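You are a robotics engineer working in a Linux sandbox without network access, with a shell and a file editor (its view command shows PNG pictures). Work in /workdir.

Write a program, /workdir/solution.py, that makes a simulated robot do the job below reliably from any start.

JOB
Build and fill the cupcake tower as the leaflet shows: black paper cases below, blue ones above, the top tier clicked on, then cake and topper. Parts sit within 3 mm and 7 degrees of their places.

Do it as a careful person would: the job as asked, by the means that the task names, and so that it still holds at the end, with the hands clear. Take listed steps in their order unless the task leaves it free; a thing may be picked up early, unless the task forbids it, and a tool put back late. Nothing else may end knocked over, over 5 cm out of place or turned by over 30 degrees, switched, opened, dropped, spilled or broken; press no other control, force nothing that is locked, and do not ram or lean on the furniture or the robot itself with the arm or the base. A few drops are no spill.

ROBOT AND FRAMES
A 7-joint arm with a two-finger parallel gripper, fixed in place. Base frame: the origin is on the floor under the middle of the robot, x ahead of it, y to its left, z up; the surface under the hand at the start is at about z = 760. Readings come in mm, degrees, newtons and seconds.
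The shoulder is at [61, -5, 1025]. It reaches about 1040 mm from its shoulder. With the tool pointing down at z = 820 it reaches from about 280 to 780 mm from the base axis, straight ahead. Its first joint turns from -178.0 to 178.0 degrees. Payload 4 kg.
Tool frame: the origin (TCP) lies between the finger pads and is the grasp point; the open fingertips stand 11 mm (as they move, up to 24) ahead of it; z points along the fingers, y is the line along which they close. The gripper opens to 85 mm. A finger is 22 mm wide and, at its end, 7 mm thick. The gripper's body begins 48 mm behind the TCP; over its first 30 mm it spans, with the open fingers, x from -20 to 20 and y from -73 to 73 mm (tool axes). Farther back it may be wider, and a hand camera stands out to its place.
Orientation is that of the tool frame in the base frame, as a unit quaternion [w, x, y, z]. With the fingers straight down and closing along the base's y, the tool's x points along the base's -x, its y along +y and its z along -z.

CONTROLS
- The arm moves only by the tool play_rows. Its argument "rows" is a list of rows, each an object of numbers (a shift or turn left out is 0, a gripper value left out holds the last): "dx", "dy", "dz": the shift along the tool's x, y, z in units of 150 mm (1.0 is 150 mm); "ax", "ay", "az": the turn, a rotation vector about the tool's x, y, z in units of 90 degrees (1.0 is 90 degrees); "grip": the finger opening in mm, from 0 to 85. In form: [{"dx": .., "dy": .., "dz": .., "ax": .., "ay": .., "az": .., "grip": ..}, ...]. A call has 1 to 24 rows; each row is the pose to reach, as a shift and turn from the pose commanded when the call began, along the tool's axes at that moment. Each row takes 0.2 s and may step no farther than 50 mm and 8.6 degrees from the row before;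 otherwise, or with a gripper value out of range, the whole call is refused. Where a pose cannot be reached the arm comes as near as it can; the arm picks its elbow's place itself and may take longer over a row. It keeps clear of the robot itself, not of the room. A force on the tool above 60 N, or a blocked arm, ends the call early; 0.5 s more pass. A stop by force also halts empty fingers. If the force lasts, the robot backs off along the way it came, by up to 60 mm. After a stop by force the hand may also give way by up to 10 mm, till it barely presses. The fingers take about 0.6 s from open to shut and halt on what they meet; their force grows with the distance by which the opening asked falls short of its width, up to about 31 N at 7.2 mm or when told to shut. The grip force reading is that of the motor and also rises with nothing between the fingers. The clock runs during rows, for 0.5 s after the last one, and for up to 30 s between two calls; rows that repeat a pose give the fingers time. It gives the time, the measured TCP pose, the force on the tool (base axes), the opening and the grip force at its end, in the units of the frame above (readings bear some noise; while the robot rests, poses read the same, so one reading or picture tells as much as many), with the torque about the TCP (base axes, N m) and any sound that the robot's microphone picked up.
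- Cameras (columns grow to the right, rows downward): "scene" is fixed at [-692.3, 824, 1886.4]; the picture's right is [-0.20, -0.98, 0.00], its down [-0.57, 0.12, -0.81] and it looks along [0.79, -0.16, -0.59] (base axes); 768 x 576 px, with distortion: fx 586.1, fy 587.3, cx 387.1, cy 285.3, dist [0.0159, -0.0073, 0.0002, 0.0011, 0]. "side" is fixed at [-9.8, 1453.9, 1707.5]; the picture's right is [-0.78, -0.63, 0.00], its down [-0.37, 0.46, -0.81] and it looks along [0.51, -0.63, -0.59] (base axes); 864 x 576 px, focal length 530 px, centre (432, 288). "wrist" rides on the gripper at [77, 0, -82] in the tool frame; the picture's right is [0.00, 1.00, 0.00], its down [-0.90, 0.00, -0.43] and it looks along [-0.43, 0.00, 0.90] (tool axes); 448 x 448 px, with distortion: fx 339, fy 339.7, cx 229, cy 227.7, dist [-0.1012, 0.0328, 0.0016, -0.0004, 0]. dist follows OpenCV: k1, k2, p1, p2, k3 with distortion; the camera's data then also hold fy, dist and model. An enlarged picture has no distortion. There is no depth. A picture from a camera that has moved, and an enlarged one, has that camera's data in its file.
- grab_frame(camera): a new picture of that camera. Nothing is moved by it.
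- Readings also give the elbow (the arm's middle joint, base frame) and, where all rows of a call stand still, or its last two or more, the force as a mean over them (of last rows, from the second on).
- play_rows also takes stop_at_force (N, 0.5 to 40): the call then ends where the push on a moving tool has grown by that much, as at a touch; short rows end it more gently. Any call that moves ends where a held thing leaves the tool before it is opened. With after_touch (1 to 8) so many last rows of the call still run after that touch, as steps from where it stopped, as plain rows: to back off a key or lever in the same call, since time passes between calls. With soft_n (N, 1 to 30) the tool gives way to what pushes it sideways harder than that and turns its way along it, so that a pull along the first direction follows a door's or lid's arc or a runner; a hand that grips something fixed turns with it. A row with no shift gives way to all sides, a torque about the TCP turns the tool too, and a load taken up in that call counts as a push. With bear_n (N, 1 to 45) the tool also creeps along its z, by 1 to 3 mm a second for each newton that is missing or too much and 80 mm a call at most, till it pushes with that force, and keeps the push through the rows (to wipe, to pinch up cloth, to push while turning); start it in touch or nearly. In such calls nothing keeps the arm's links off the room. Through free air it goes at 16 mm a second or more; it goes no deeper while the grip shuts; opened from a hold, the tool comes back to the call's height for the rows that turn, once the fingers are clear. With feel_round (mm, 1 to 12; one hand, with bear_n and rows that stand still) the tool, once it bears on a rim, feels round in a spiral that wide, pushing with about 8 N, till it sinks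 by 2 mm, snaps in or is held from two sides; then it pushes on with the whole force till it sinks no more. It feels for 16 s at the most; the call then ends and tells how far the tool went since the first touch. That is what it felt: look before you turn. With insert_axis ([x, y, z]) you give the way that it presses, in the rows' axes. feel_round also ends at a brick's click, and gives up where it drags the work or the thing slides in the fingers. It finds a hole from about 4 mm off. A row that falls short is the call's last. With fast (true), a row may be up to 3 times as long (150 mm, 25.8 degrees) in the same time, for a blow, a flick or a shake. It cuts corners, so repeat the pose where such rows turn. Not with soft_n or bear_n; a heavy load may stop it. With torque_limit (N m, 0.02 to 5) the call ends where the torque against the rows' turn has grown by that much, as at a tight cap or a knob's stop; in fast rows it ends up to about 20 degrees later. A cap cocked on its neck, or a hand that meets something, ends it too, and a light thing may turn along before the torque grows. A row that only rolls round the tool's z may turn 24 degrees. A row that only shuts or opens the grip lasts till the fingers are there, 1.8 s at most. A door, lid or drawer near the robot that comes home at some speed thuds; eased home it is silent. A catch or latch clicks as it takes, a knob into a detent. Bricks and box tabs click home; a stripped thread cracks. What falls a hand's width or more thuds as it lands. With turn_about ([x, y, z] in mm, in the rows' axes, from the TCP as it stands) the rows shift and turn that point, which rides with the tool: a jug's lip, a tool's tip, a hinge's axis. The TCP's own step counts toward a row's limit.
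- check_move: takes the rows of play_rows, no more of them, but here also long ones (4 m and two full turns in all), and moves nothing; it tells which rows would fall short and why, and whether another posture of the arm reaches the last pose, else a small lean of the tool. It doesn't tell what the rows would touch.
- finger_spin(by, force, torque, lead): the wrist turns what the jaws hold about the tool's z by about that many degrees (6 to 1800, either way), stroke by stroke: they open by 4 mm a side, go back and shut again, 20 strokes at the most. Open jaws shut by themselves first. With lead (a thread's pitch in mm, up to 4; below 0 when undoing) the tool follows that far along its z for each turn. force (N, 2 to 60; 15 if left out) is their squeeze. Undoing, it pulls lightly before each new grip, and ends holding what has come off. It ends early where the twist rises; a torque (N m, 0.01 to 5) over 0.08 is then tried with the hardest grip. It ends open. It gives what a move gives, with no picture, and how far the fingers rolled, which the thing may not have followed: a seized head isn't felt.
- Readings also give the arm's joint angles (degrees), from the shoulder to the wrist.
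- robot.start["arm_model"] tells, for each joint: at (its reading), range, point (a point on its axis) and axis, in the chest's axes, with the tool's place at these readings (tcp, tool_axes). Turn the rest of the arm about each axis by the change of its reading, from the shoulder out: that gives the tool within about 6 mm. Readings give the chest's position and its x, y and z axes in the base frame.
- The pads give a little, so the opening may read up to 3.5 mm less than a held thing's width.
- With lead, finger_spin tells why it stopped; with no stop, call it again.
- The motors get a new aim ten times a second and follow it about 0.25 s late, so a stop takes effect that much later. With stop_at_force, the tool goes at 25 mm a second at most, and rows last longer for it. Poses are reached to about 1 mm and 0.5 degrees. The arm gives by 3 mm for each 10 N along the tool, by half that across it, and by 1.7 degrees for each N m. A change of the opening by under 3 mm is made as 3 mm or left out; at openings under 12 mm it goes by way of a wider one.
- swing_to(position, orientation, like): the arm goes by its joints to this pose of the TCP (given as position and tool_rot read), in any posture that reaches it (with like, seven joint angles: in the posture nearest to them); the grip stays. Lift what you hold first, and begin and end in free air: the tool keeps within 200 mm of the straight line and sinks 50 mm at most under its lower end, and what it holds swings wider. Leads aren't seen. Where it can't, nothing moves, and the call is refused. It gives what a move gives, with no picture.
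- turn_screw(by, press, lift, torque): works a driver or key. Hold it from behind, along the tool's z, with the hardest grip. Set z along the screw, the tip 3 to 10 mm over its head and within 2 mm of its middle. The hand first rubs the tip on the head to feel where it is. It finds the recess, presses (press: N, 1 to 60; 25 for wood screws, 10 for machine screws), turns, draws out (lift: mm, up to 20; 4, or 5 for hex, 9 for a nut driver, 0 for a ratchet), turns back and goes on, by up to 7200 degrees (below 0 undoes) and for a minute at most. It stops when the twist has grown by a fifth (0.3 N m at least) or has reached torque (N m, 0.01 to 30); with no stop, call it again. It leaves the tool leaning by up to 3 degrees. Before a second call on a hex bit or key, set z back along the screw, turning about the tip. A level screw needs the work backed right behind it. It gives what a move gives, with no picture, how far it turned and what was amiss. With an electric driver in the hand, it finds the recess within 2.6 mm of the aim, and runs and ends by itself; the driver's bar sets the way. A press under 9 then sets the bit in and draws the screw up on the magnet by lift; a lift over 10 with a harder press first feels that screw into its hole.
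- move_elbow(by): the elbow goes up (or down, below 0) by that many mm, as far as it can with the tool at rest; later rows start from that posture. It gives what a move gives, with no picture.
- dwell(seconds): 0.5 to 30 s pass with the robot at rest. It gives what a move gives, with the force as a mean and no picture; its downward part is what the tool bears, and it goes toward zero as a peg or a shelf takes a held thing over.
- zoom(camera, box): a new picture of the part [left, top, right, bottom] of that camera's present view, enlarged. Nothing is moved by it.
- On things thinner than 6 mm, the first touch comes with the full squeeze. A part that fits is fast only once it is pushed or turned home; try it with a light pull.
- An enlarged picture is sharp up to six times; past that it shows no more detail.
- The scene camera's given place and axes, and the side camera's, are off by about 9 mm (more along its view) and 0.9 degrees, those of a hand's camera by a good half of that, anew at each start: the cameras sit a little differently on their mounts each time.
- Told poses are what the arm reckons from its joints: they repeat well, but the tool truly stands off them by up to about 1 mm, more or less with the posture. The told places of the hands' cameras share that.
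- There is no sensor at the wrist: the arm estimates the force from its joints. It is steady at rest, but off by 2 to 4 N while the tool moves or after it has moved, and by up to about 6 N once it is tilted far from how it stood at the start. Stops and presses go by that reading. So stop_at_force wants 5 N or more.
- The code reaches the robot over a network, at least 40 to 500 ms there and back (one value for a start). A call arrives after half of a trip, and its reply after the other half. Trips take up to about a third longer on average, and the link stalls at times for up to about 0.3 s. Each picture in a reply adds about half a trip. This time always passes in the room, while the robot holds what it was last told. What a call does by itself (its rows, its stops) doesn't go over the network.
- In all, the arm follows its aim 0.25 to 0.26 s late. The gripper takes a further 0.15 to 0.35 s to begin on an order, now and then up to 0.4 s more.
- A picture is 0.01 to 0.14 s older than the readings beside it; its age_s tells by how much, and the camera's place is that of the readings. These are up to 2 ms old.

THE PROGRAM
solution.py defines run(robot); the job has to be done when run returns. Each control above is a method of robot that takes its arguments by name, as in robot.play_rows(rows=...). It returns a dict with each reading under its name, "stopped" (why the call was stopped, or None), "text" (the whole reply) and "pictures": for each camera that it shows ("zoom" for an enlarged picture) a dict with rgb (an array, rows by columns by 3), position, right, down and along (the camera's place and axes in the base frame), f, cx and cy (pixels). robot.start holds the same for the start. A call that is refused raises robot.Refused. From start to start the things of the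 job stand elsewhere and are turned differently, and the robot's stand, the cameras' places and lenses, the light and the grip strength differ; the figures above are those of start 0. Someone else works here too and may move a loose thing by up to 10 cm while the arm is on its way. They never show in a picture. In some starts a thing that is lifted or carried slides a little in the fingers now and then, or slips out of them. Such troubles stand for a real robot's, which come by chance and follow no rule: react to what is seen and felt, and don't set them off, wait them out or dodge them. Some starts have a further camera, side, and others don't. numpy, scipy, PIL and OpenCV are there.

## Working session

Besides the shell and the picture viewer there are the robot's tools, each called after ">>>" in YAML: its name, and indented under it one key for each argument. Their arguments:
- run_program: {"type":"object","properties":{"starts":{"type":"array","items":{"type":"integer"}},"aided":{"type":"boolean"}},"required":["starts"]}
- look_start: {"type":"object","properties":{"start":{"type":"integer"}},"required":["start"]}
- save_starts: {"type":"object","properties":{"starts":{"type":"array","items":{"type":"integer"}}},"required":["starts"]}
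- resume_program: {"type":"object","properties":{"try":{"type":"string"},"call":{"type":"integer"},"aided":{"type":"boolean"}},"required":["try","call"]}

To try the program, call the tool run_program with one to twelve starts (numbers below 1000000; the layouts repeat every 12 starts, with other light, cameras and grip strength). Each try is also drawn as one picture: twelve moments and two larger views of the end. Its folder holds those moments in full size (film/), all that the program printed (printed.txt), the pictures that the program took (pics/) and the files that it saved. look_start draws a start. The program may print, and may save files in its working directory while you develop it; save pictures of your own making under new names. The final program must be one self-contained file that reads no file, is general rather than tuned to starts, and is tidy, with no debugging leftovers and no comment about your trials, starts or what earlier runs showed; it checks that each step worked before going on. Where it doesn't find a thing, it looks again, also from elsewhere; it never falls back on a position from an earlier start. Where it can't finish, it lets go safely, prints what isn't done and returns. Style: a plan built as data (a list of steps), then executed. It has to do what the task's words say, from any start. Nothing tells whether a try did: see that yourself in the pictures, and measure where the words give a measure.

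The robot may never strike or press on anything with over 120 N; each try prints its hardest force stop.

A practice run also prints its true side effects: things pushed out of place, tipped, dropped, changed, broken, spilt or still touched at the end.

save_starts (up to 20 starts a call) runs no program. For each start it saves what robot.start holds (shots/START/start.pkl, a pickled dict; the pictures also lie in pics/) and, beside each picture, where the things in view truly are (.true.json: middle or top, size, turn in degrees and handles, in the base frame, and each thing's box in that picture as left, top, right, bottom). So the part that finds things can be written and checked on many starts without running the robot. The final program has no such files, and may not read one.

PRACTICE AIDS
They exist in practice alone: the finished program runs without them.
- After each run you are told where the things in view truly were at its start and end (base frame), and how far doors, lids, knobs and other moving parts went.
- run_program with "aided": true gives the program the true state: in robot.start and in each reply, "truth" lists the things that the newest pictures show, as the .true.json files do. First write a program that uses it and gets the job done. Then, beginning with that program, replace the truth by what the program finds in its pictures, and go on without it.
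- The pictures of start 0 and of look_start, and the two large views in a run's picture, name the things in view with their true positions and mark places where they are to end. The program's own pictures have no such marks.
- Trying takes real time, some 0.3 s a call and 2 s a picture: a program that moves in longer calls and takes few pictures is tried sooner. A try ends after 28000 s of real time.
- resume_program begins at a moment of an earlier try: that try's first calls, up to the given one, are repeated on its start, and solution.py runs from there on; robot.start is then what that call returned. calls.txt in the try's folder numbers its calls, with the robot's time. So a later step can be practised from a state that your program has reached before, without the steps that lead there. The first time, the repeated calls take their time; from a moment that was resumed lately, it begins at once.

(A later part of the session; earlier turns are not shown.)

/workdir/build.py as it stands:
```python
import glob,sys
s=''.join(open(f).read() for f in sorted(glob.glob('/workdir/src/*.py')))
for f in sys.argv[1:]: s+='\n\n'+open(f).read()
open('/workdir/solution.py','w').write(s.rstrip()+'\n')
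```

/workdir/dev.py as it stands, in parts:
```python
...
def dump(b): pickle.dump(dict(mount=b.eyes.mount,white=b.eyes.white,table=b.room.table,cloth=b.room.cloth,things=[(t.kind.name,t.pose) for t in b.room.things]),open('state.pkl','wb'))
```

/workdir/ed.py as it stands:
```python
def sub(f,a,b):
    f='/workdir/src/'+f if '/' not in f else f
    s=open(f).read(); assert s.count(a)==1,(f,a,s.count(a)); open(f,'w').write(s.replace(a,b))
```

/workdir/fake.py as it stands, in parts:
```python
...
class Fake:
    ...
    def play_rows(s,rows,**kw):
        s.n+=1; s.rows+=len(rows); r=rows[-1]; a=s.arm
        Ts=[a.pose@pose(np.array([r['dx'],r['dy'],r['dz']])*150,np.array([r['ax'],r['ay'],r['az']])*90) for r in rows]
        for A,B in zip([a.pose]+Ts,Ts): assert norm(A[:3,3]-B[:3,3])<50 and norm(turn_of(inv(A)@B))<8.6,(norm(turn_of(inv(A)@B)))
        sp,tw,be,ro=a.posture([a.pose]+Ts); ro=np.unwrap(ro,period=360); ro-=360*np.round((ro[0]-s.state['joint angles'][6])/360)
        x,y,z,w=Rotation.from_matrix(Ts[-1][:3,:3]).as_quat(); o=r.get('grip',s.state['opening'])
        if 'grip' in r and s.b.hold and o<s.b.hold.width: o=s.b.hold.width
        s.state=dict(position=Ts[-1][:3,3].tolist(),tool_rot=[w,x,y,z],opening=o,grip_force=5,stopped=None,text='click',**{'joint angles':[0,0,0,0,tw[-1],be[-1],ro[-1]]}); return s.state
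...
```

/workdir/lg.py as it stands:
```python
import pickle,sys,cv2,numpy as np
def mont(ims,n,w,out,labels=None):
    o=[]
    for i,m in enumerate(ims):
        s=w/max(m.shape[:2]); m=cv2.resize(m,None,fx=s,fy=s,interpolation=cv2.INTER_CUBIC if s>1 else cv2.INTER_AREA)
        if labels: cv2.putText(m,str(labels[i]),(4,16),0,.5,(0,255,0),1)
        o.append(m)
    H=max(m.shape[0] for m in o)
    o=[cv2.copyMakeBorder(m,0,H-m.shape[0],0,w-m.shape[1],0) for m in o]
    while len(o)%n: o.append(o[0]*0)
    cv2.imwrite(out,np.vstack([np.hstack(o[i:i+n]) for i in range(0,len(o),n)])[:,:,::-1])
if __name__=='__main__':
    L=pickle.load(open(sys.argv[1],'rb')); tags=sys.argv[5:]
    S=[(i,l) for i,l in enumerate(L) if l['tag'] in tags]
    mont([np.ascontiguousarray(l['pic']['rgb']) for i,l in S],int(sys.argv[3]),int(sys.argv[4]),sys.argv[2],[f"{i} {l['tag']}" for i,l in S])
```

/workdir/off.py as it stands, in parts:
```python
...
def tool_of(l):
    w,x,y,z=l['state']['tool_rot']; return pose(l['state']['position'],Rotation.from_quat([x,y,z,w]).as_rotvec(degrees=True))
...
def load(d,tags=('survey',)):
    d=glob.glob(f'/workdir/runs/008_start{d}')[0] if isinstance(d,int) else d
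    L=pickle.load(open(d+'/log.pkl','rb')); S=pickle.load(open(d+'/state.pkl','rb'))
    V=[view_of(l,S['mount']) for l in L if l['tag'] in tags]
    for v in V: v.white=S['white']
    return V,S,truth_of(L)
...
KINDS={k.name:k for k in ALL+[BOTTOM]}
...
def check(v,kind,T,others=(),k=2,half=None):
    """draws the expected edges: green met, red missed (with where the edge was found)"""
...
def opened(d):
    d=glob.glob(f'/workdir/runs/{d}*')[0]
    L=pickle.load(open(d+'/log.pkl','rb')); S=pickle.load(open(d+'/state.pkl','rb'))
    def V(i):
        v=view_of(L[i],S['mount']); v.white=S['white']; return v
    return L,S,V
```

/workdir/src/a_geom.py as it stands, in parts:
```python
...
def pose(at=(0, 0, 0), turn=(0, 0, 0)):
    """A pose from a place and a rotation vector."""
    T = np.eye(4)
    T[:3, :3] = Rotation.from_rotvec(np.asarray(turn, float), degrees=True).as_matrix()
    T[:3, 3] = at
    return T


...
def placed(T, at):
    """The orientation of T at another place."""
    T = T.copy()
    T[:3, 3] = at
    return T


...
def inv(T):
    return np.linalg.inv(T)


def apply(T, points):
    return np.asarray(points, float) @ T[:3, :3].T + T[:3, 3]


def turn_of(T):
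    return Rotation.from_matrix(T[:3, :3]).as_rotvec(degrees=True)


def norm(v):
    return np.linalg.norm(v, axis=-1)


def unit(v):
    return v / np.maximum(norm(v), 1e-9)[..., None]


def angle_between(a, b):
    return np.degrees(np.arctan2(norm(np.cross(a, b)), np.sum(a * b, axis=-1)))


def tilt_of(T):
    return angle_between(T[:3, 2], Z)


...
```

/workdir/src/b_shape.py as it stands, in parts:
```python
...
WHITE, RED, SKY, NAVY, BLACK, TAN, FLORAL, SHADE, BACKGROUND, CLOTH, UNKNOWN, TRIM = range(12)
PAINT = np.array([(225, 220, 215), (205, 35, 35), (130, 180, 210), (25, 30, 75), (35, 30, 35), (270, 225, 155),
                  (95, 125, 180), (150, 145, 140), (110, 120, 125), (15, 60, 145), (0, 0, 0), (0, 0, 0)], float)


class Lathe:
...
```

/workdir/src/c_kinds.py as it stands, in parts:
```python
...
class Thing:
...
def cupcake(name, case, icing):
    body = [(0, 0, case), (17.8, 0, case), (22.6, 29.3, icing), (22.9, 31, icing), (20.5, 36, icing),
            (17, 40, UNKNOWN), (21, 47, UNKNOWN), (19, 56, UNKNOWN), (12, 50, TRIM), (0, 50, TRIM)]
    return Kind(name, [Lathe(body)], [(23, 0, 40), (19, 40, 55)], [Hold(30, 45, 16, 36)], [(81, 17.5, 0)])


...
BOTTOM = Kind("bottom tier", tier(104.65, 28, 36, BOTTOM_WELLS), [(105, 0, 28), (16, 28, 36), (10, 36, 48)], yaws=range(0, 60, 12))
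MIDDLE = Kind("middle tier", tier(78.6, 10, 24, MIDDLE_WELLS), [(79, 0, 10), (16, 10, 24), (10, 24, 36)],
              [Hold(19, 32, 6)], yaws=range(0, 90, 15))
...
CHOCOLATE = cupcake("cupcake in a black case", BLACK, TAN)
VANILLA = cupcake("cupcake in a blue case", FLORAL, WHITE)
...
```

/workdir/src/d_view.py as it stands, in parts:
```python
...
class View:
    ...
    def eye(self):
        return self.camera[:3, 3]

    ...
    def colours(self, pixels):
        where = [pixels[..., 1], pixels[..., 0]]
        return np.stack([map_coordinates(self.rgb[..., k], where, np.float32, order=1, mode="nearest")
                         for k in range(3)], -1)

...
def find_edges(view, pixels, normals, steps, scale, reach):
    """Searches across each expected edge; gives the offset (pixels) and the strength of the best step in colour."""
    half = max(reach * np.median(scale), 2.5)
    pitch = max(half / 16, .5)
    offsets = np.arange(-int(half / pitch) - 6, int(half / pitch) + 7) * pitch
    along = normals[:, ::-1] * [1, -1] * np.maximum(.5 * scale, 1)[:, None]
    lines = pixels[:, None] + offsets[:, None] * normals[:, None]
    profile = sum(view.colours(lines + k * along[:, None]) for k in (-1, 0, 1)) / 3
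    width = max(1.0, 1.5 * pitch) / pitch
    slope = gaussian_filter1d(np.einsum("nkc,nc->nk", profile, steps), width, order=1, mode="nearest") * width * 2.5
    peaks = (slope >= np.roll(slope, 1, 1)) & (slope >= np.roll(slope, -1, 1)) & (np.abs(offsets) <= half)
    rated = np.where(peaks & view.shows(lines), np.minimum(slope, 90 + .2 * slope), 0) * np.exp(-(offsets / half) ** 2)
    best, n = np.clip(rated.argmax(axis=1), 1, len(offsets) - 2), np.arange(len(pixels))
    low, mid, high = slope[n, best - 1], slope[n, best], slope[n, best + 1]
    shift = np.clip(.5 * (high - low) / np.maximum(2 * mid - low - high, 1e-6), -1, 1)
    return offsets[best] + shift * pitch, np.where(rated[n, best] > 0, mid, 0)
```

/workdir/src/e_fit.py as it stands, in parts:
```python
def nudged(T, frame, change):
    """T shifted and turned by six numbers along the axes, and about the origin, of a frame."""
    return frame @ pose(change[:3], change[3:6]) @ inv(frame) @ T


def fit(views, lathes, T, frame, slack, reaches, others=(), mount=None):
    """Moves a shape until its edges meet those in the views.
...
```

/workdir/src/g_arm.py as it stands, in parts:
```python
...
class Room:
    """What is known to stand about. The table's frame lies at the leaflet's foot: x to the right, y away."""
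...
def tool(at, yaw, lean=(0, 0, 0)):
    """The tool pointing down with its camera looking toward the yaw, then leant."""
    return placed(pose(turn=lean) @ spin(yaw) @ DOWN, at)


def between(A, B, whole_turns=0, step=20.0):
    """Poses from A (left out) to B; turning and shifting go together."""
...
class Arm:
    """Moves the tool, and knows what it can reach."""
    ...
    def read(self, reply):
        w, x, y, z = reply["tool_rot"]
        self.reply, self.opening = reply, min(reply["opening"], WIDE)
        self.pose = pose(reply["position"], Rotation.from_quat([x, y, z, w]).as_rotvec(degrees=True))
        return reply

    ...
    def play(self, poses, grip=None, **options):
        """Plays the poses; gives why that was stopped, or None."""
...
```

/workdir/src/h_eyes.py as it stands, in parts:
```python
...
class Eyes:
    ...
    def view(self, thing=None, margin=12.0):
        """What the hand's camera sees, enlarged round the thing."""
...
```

View /tmp/m.png

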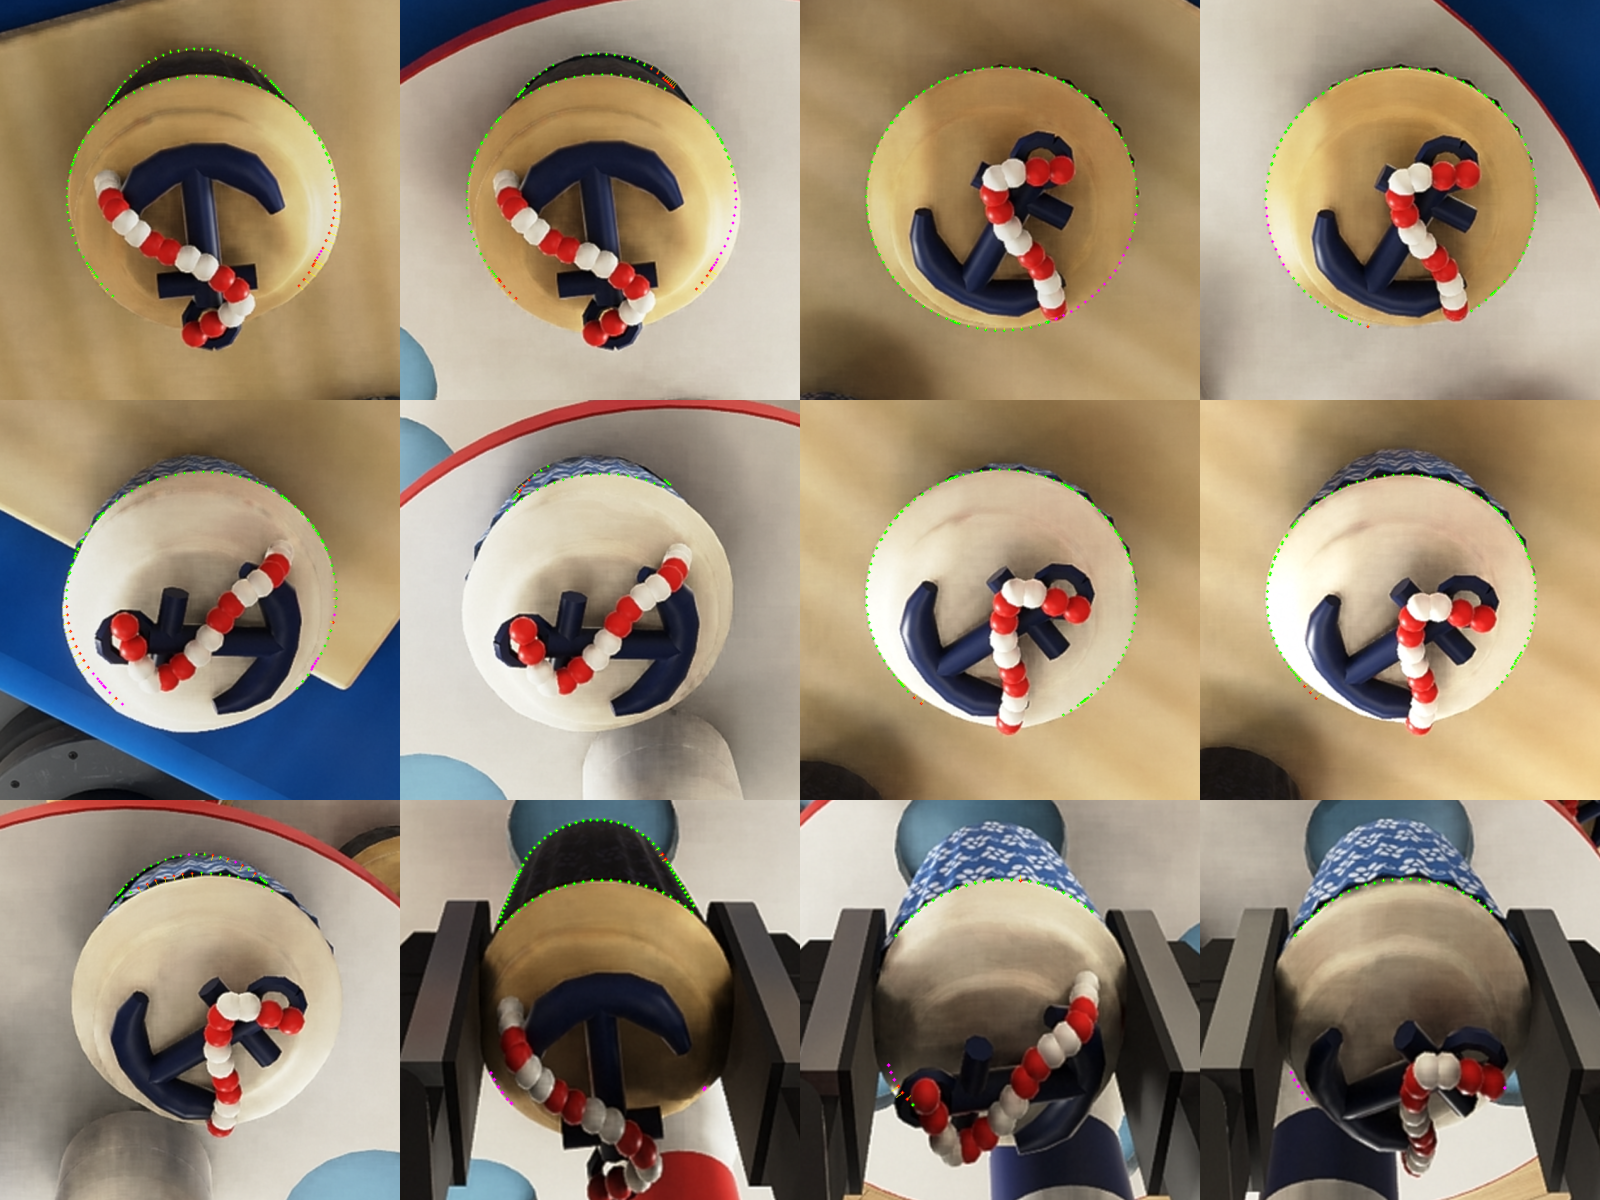

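```bash
cd /workdir && cp -r src src_bak1 && python3 - <<'E'
from ed import sub
sub('b_shape.py',"(0, 0, 0), (0, 0, 0)], float)\n","(0, 0, 0), (0, 0, 0)], float)\nPAINT = np.c_[PAINT, 130 * (np.arange(len(PAINT)) == FLORAL)]       # red, green, blue and how patterned it is\n")
sub('c_kinds.py',"""    body = [(0, 0, case), (17.8, 0, case), (22.6, 29.3, icing), (22.9, 31, icing), (20.5, 36, icing),
            (17, 40, UNKNOWN), (21, 47, UNKNOWN), (19, 56, UNKNOWN), (12, 50, TRIM), (0, 50, TRIM)]""",
"""    body = [(0, 0, case), (18.2, 0, case), (22.7, 28.6, icing), (22.8, 30, icing), (20.7, 36.3, icing),
            (17, 40.5, UNKNOWN), (17, 47, UNKNOWN), (12, 50, TRIM), (0, 50, TRIM)]""")
sub('a_geom.py',"    return np.degrees(np.arctan2(norm(np.cross(a, b)), np.sum(a * b, axis=-1)))","    return np.degrees(2 * np.arctan2(norm(unit(a) - unit(b)), norm(unit(a) + unit(b))))")
sub('d_view.py',"""    profile = sum(view.colours(lines + k * along[:, None]) for k in (-1, 0, 1)) / 3
""","""    most = 4 if steps[:, 3].any() else 1
    band = np.array([view.colours(lines + k * along[:, None]) for k in range(-most, most + 1)])
    profile = np.dstack([band[most - 1:most + 2].mean(axis=0), 2.5 * band[..., 0].std(axis=0)])
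    profile[steps[:, 3] != 0, :, :3] = band[:, steps[:, 3] != 0].mean(axis=0)
""")
E
cat > o16.py <<'E'
from off import *
L,S,V=opened('011')
B=Thing(BOTTOM,pose((423.7,472.6,760.4),Z*-42.3)); M=Thing(MIDDLE,pose((424.6,472.8,858.3),Z*49.2))
def held(i,T): return tool_of(L[i])@np.diag([1,.86,1,1])@T
def inh(x,y,z,t): return pose((x,y,z),Y*t)
items=[(35,1,pose((195.9,522.7,769.2)),[]),(38,1,pose((421.9,525.4,863.3)),[M]),(39,1,pose((218.2,649.4,769.2)),[]),(43,1,pose((476.5,476.8,863.3)),[M]),
 (20,0,held(20,inh(-1,0,36.5,180)),[]),(36,1,held(36,inh(.3,0,36.6,180)),[]),(41,1,held(41,inh(0,0,36.6,180)),[]),(26,0,pose((496.3,495.9,783.4)),[B])]
ims=[]; rng=np.random.default_rng(0)
for i,van,T,o in items:
    k=(CHOCOLATE,VANILLA)[van]; v=V(i); A=tool_of(L[i]); fr=placed(A,apply(T,Z*30))
    for tr in range(4):
        T0=nudged(T,fr,np.array([rng.normal()*1.5,0,rng.normal()*3,0,rng.normal()*4,0])*(tr>0))
        F,met,_=fit([v],k.lathes,T0,fr,[2,.5,4,.7,6,0],(6,4,2,1),o)
        print(i,'%.2f'%met,(inv(A)@F-inv(A)@T)[:3,3].round(1),apply(inv(A)@F,Z*30).round(1),'tilt %.1f'%tilt_of(F))
        if tr==0: ims.append(check(v,k,F,o))
mont(ims,4,400,'/tmp/m.png')
E
python3 o16.py
```

```text
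35 0.74 [-1.1 -0.   0.6] [ 1.1  0.3 82.2] tilt 1.0
35 0.76 [-0.6 -0.2 -1.1] [ 1.5  0.2 80.5] tilt 1.0
35 0.74 [-2.7 -0.  -0. ] [ 1.1  0.3 81.7] tilt 4.1
35 0.72 [-0.9 -0.1 -0.4] [ 1.3  0.2 81.2] tilt 1.2
38 1.00 [ 0.5 -0.5  0.1] [ 0.7  1.3 81.1] tilt 1.7
38 0.94 [ 0.3 -0.4 -0.1] [ 0.8  1.4 80.8] tilt 1.3
38 0.00 [ 0.3 -0.   3.1] [ 1.8  1.7 84. ] tilt 0.5
38 1.00 [ 1.  -0.6 -2.9] [ 1.6  1.2 78. ] tilt 1.2
39 1.00 [-0.2  0.1  0.1] [-1.4  1.5 81.7] tilt 0.2
39 1.00 [-0.2  0.1  0.1] [-1.4  1.5 81.7] tilt 0.3
39 1.00 [-0.2  0.1  0.1] [-1.4  1.5 81.8] tilt 0.3
39 1.00 [-0.2  0.1  0. ] [-1.3  1.5 81.7] tilt 0.3
43 0.89 [-0.1  0.  -1. ] [ 0.1 -0.6 80.5] tilt 1.1
43 0.91 [ 1.   0.  -5.1] [ 1.3 -0.6 76.3] tilt 0.8
43 0.00 [2.6 0.  2.3] [ 2.7 -0.7 83.8] tilt 1.1
43 1.00 [2.2 0.9 2.8] [-0.4  0.1 84.4] tilt 6.4
20 0.95 [ 0.3  0.5 -1.6] [-0.4  0.3  4.9] tilt 0.5
20 0.95 [-0.2  0.5 -0.3] [-1.1  0.3  6.2] tilt 0.2
20 0.95 [-0.5  0.5  0.3] [-1.4  0.3  6.8] tilt 0.1
20 0.97 [ 0.9  0.5 -2.9] [0.3 0.3 3.6] tilt 0.8
36 0.88 [ 0.   0.4 -1.4] [0.6 0.4 5.2] tilt 0.5
36 0.87 [-0.2  0.4 -0.8] [0.3 0.4 5.8] tilt 0.4
36 0.89 [ 0.1  0.3 -1.6] [0.7 0.3 5. ] tilt 0.5
36 0.86 [-0.9  0.5  0.8] [-0.6  0.5  7.4] tilt 0.2
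41 0.87 [ 0.3  0.2 -0. ] [-0.   0.3  6.6] tilt 1.2
41 0.90 [-0.1  0.1  1.1] [-0.8  0.2  7.7] tilt 2.0
41 0.90 [-0.8  0.3  2.4] [-1.2  0.3  9. ] tilt 1.6
41 0.89 [-0.1  0.2  0.7] [-0.4  0.2  7.3] tilt 1.2
26 0.92 [-0.4  0.   0.7] [-1.3  0.5 81.9] tilt 0.5
26 0.88 [ 1.8 -0.  -0. ] [-1.   0.5 81. ] tilt 4.1
26 0.90 [-1.3  0.1  1.1] [-1.5  0.5 82.5] tilt 0.9
26 0.89 [0.5 0.  0.7] [-1.2  0.5 81.8] tilt 2.3
```

View /tmp/m.png

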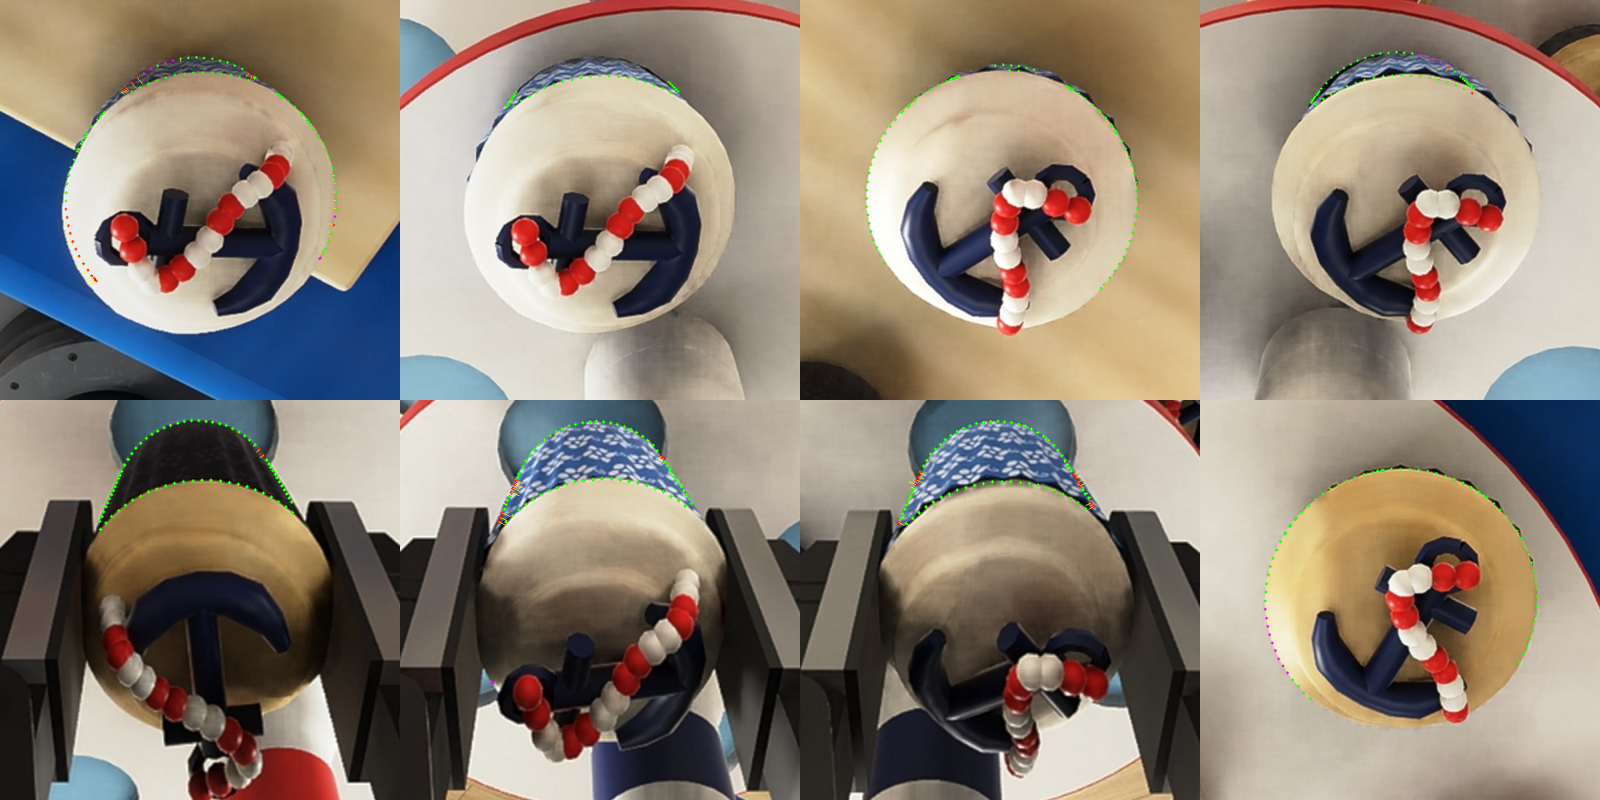

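```bash
cd /workdir && cat > o17.py <<'E'
from off import *
ims=[]
for st in range(24,36):
    S=pickle.load(open(f'runs/008_start{st}/found.pkl','rb')); start=pickle.load(open(f'shots/{st%12}/start.pkl','rb'))
    c=S['cloth']; m=np.zeros((*c.shape,3),np.uint8); m[c>0]=(20,50,120); m[c>30]=(60,110,200); m[c<=0]=(150,130,90)
    m=np.ascontiguousarray(cv2.resize(m.transpose(1,0,2)[::-1],None,fx=2,fy=2,interpolation=cv2.INTER_NEAREST))
    def px(p): q=apply(inv(S['table']),p); return int((q[0]+680)/2.5),int(-q[1]/2.5)
    for n,T in S['things']:
        k=KINDS[n]; t=Thing(k,T); cv2.circle(m,px(t.middle),int(max(r for r,_,_ in k.solids)/2.5),(255,255,255) if tilt_of(T)<10 else (255,0,0),1)
        if tilt_of(T)>10: cv2.line(m,px(t.middle),px(apply(T,Z*80)),(255,0,0),1)
    sh=np.array(start['chest position'])+[61,-5,0]
    for r in (400,729): cv2.circle(m,px(sh),int(r/2.5),(0,255,0),1)
    ims.append(m)
mont(ims,3,544,'/tmp/m.png',list(range(12)))
E
python3 o17.py
```

```text
(no output)
```

View /tmp/m.png

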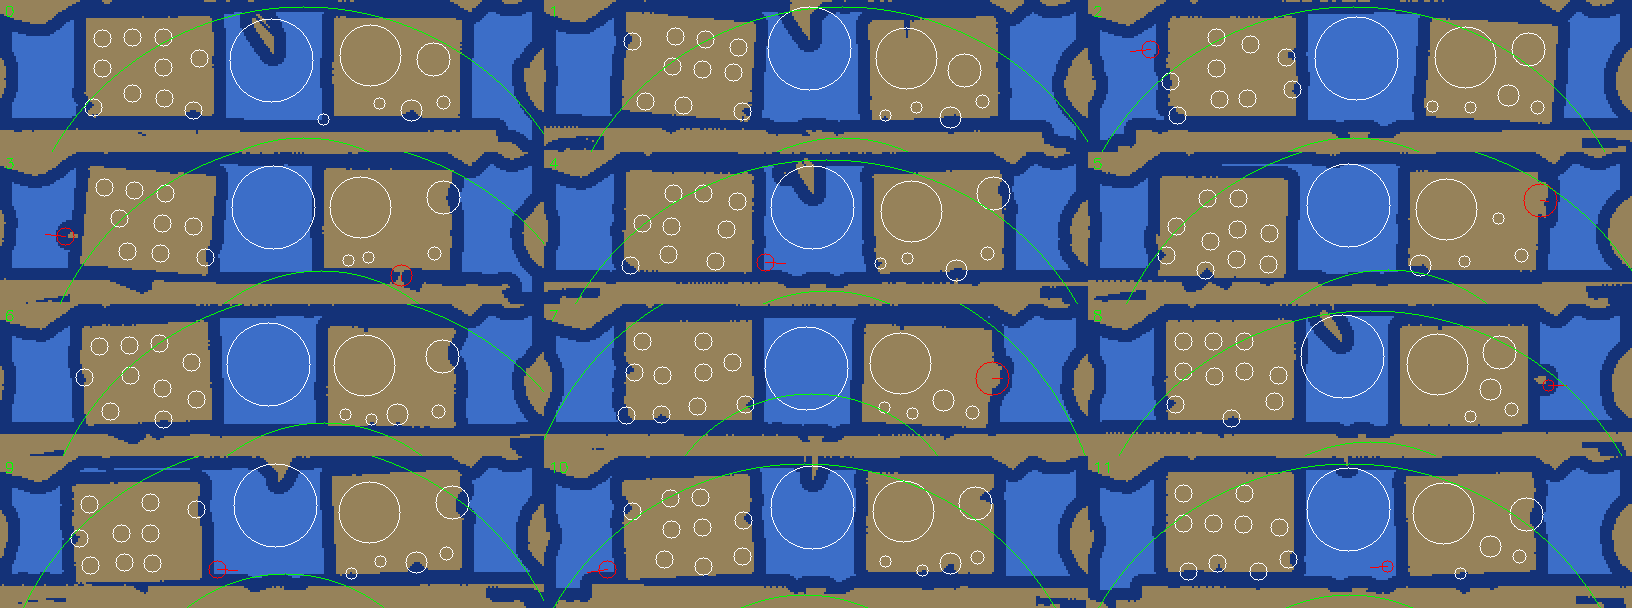

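```bash
cd /workdir
cat > exp6.py <<'E'
def run(robot):
    arm=Arm(robot,Room()); out=[]
    arm.play(between(arm.pose,tool((430,460,1000),30)))
    C=np.eye(4)
    def go(d,n=1,hold=0,**o):
        nonlocal C
        rows=[dict(zip(('dx','dy','dz'),(np.array(d,float)/150*min(k/n,1)).tolist())) for k in range(1,n+1+hold)]
        arm.read(robot.play_rows(rows=rows,**o)); C=C@pose(d); out.append((d,n,hold,o,C.copy(),arm.pose.copy()))
    rng=np.random.default_rng(0)
    for k in range(4): go((0,0,0))
    for k in range(6):
        go((0,0,20),2); go((0,0,0)); go((0,0,10),2,stop_at_force=8); go((0,0,-30),3,hold=3*(k%2))
    for k in range(12): go(tuple((rng.normal(size=3)*.7).round(2)))
    for k in range(10): go((0,0,2))
    pickle.dump(out,open('moves.pkl','wb'))
E
python3 build.py dev.py exp6.py
```

```text
(no output)
```

>>> run_program:
  starts: [24]
  aided: true

```text
start 24: the program ran to its end; ended at 71 s after 52 calls; force stops 0; side effects: none; picture: runs/012_start24/film.png
truly, at the start (base frame, mm): bottom tier middle [424.0, 473.0, 784.0], turned -43.0 degrees; mini chocolate cupcake middle [163.0, 811.0, 793.0], turned -79.0 degrees; mini chocolate cupcake middle [272.0, 705.0, 793.0], turned -42.0 degrees; mini chocolate cupcake middle [119.0, 661.0, 793.0], turned -17.0 degrees; mini chocolate cupcake middle [297.0, 603.0, 793.0], turned 36.0 degrees; mini chocolate cupcake middle [26.0, 704.0, 793.0], turned 47.0 degrees; mini chocolate cupcake middle [166.0, 596.0, 793.0], turned -34.0 degrees; mini vanilla cupcake middle [217.0, 758.0, 793.0], turned -67.0 degrees; mini vanilla cupcake middle [110.0, 756.0, 793.0], turned -30.0 degrees; mini vanilla cupcake middle [219.0, 650.0, 793.0], turned -63.0 degrees; mini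 vanilla cupcake middle [196.0, 523.0, 793.0], turned 65.0 degrees; red banded pillar middle [537.0, 206.0, 806.0], turned 37.0 degrees; blue banded pillar middle [409.0, 278.0, 795.0], turned 32.0 degrees; middle tier middle [605.0, 307.0, 787.0], turned -46.0 degrees; little iced cake middle [583.0, 139.0, 791.0], turned 9.0 degrees; life ring topper middle [654.0, 94.0, 804.0], turned -46.0 degrees
truly, at the end (base frame, mm): bottom tier middle [424.0, 473.0, 784.0], turned -43.0 degrees; mini chocolate cupcake middle [163.0, 811.0, 793.0], turned -79.0 degrees; mini chocolate cupcake middle [272.0, 705.0, 793.0], turned -42.0 degrees; mini chocolate cupcake middle [119.0, 661.0, 793.0], turned -17.0 degrees; mini chocolate cupcake middle [297.0, 603.0, 793.0], turned 36.0 degrees; mini chocolate cupcake middle [26.0, 704.0, 793.0], turned 47.0 degrees; mini chocolate cupcake middle [166.0, 596.0, 793.0], turned -34.0 degrees; mini vanilla cupcake middle [217.0, 758.0, 793.0], turned -67.0 degrees; mini vanilla cupcake middle [110.0, 756.0, 793.0], turned -30.0 degrees; mini vanilla cupcake middle [219.0, 650.0, 793.0], turned -63.0 degrees; mini vanilla cupcake middle [196.0, 523.0, 793.0], turned 65.0 degrees; red banded pillar middle [537.0, 206.0, 806.0], turned 37.0 degrees; blue banded pillar middle [409.0, 278.0, 795.0], turned 32.0 degrees; middle tier middle [605.0, 307.0, 787.0], turned -46.0 degrees; little iced cake middle [583.0, 139.0, 791.0], turned 9.0 degrees; life ring topper middle [654.0, 94.0, 804.0], turned -46.0 degrees
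```

```bash
cd /workdir && python3 - <<'E'
from off import *
o=pickle.load(open(glob.glob('runs/012*/moves.pkl')[0],'rb'))
Ms=[P@inv(C) for *_,C,P in o]; M=np.eye(4); M[:3,3]=np.mean([m[:3,3] for m in Ms],0); M[:3,:3]=Rotation.from_matrix([m[:3,:3] for m in Ms]).mean().as_matrix()
for d,n,h,op,C,P in o:
    E=inv(M@C)@P; print(tuple(map(float,d)),h,'g' if op else '',E[:3,3].round(1),turn_of(E).round(2))
E
```

```text
(0.0, 0.0, 0.0) 0  [-0.2 -0.2 -0.4] [ 0.   -0.01  0.  ]
(0.0, 0.0, 0.0) 0  [-0.2 -0.2 -0.2] [ 0.   -0.01  0.  ]
(0.0, 0.0, 0.0) 0  [-0.2 -0.2 -0.3] [ 0.   -0.01  0.  ]
(0.0, 0.0, 0.0) 0  [-0.2 -0.2 -0.3] [ 0.   -0.01  0.  ]
(0.0, 0.0, 20.0) 0  [-0.1 -0.1  0.1] [-0.03  0.1   0.  ]
(0.0, 0.0, 0.0) 0  [-0.  -0.  -0.1] [ 0.   -0.01  0.  ]
(0.0, 0.0, 10.0) 0 g [-0.3  0.3  0.4] [ 0.   -0.01  0.  ]
(0.0, 0.0, -30.0) 0  [ 0.2  0.7 -0.3] [ 0.03 -0.12  0.  ]
(0.0, 0.0, 20.0) 0  [-0.3 -0.2  0.3] [ 0.   -0.01  0.  ]
(0.0, 0.0, 0.0) 0  [-0.4 -0.2  0.1] [ 0.   -0.01  0.  ]
(0.0, 0.0, 10.0) 0 g [0.6 0.3 0.6] [-0.03  0.1   0.  ]
(0.0, 0.0, -30.0) 3  [ 0.5 -0.1  0.3] [ 0.   -0.01  0.  ]
(0.0, 0.0, 20.0) 0  [ 0.6 -0.1  0.3] [ 0.   -0.01  0.  ]
(0.0, 0.0, 0.0) 0  [ 0.5 -0.2 -0. ] [ 0.   -0.01  0.  ]
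(0.0, 0.0, 10.0) 0 g [0.5 0.1 0.7] [-0.03  0.1   0.  ]
(0.0, 0.0, -30.0) 0  [-0.4  0.2 -0.1] [ 0.   -0.01  0.  ]
(0.0, 0.0, 20.0) 0  [0.3 0.3 0.9] [-0.03  0.1   0.  ]
(0.0, 0.0, 0.0) 0  [0.3 0.3 0.4] [ 0.   -0.01  0.  ]
(0.0, 0.0, 10.0) 0 g [-0.  -0.5  0.2] [-0.03  0.1   0.  ]
(0.0, 0.0, -30.0) 3  [ 0.1 -0.2 -0. ] [ 0.   -0.01  0.  ]
(0.0, 0.0, 20.0) 0  [-0.5 -0.3  0.8] [-0.03  0.1   0.  ]
(0.0, 0.0, 0.0) 0  [-0.1 -0.1  0.1] [ 0.   -0.01  0.  ]
(0.0, 0.0, 10.0) 0 g [ 0.5 -0.   0.3] [ 0.   -0.01  0.  ]
(0.0, 0.0, -30.0) 0  [-0.4  0.   0.1] [ 0.03 -0.12  0.  ]
(0.0, 0.0, 20.0) 0  [-0.1  0.2  0.6] [-0.03  0.1   0.  ]
(0.0, 0.0, 0.0) 0  [-0.3  0.2 -0.1] [ 0.   -0.01  0.  ]
(0.0, 0.0, 10.0) 0 g [-0.3  0.3  0.3] [ 0.   -0.01  0.  ]
(0.0, 0.0, -30.0) 3  [0.  0.3 0.1] [ 0.   -0.01  0.  ]
(0.09, -0.09, 0.45) 0  [-0.1  0.4 -0.4] [ 0.   -0.01  0.  ]
(0.07, -0.37, 0.25) 0  [-0.1  0.7 -0.6] [ 0.   -0.01  0.  ]
(0.91, 0.66, -0.49) 0  [-0.1 -0.2  0.2] [ 0.   -0.01  0.  ]
(-0.89, -0.44, 0.03) 0  [-0.2  0.4 -0.1] [ 0.   -0.01  0.  ]
(-1.63, -0.15, -0.87) 0  [ 0.3  0.3 -0.2] [ 0.   -0.01  0.  ]
(-0.51, -0.38, -0.22) 0  [-0.  -0.5  0.1] [ 0.   -0.01  0.  ]
(0.29, 0.73, -0.09) 0  [-0.3  0.1  0.2] [ 0.   -0.01  0.  ]
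(0.96, -0.47, 0.25) 0  [-0.1  0.4  0.1] [ 0.   -0.01  0.  ]
(0.63, 0.07, -0.52) 0  [ 0.2  0.5 -0.3] [ 0.   -0.01  0.  ]
(-0.65, -0.32, 0.15) 0  [-0.1 -0.4 -0.7] [ 0.   -0.01  0.  ]
(-0.71, -0.15, -0.11) 0  [ 0.5 -0.2 -0.6] [ 0.   -0.01  0.  ]
(0.38, 0.15, 0.25) 0  [ 0.1 -0.3 -0.8] [ 0.   -0.01  0.  ]
(0.0, 0.0, 2.0) 0  [-0.1 -0.1 -0. ] [ 0.   -0.01  0.  ]
(0.0, 0.0, 2.0) 0  [-0.1 -0.3 -0.1] [ 0.   -0.01  0.  ]
(0.0, 0.0, 2.0) 0  [ 0.2 -0.2 -0.2] [ 0.   -0.01  0.  ]
(0.0, 0.0, 2.0) 0  [ 0.1 -0.2 -0.2] [ 0.   -0.01  0.  ]
(0.0, 0.0, 2.0) 0  [-0.  -0.2 -0. ] [ 0.   -0.01  0.  ]
(0.0, 0.0, 2.0) 0  [-0.2 -0.2 -0.3] [ 0.   -0.01  0.  ]
(0.0, 0.0, 2.0) 0  [ 0.  -0.2 -0.1] [ 0.   -0.01  0.  ]
(0.0, 0.0, 2.0) 0  [-0.  -0.1  0.7] [ 0.   -0.01  0.  ]
(0.0, 0.0, 2.0) 0  [ 0.2  0.  -0.6] [ 0.   -0.01  0.  ]
(0.0, 0.0, 2.0) 0  [-0.1  0.  -0.2] [ 0.   -0.01  0.  ]
```

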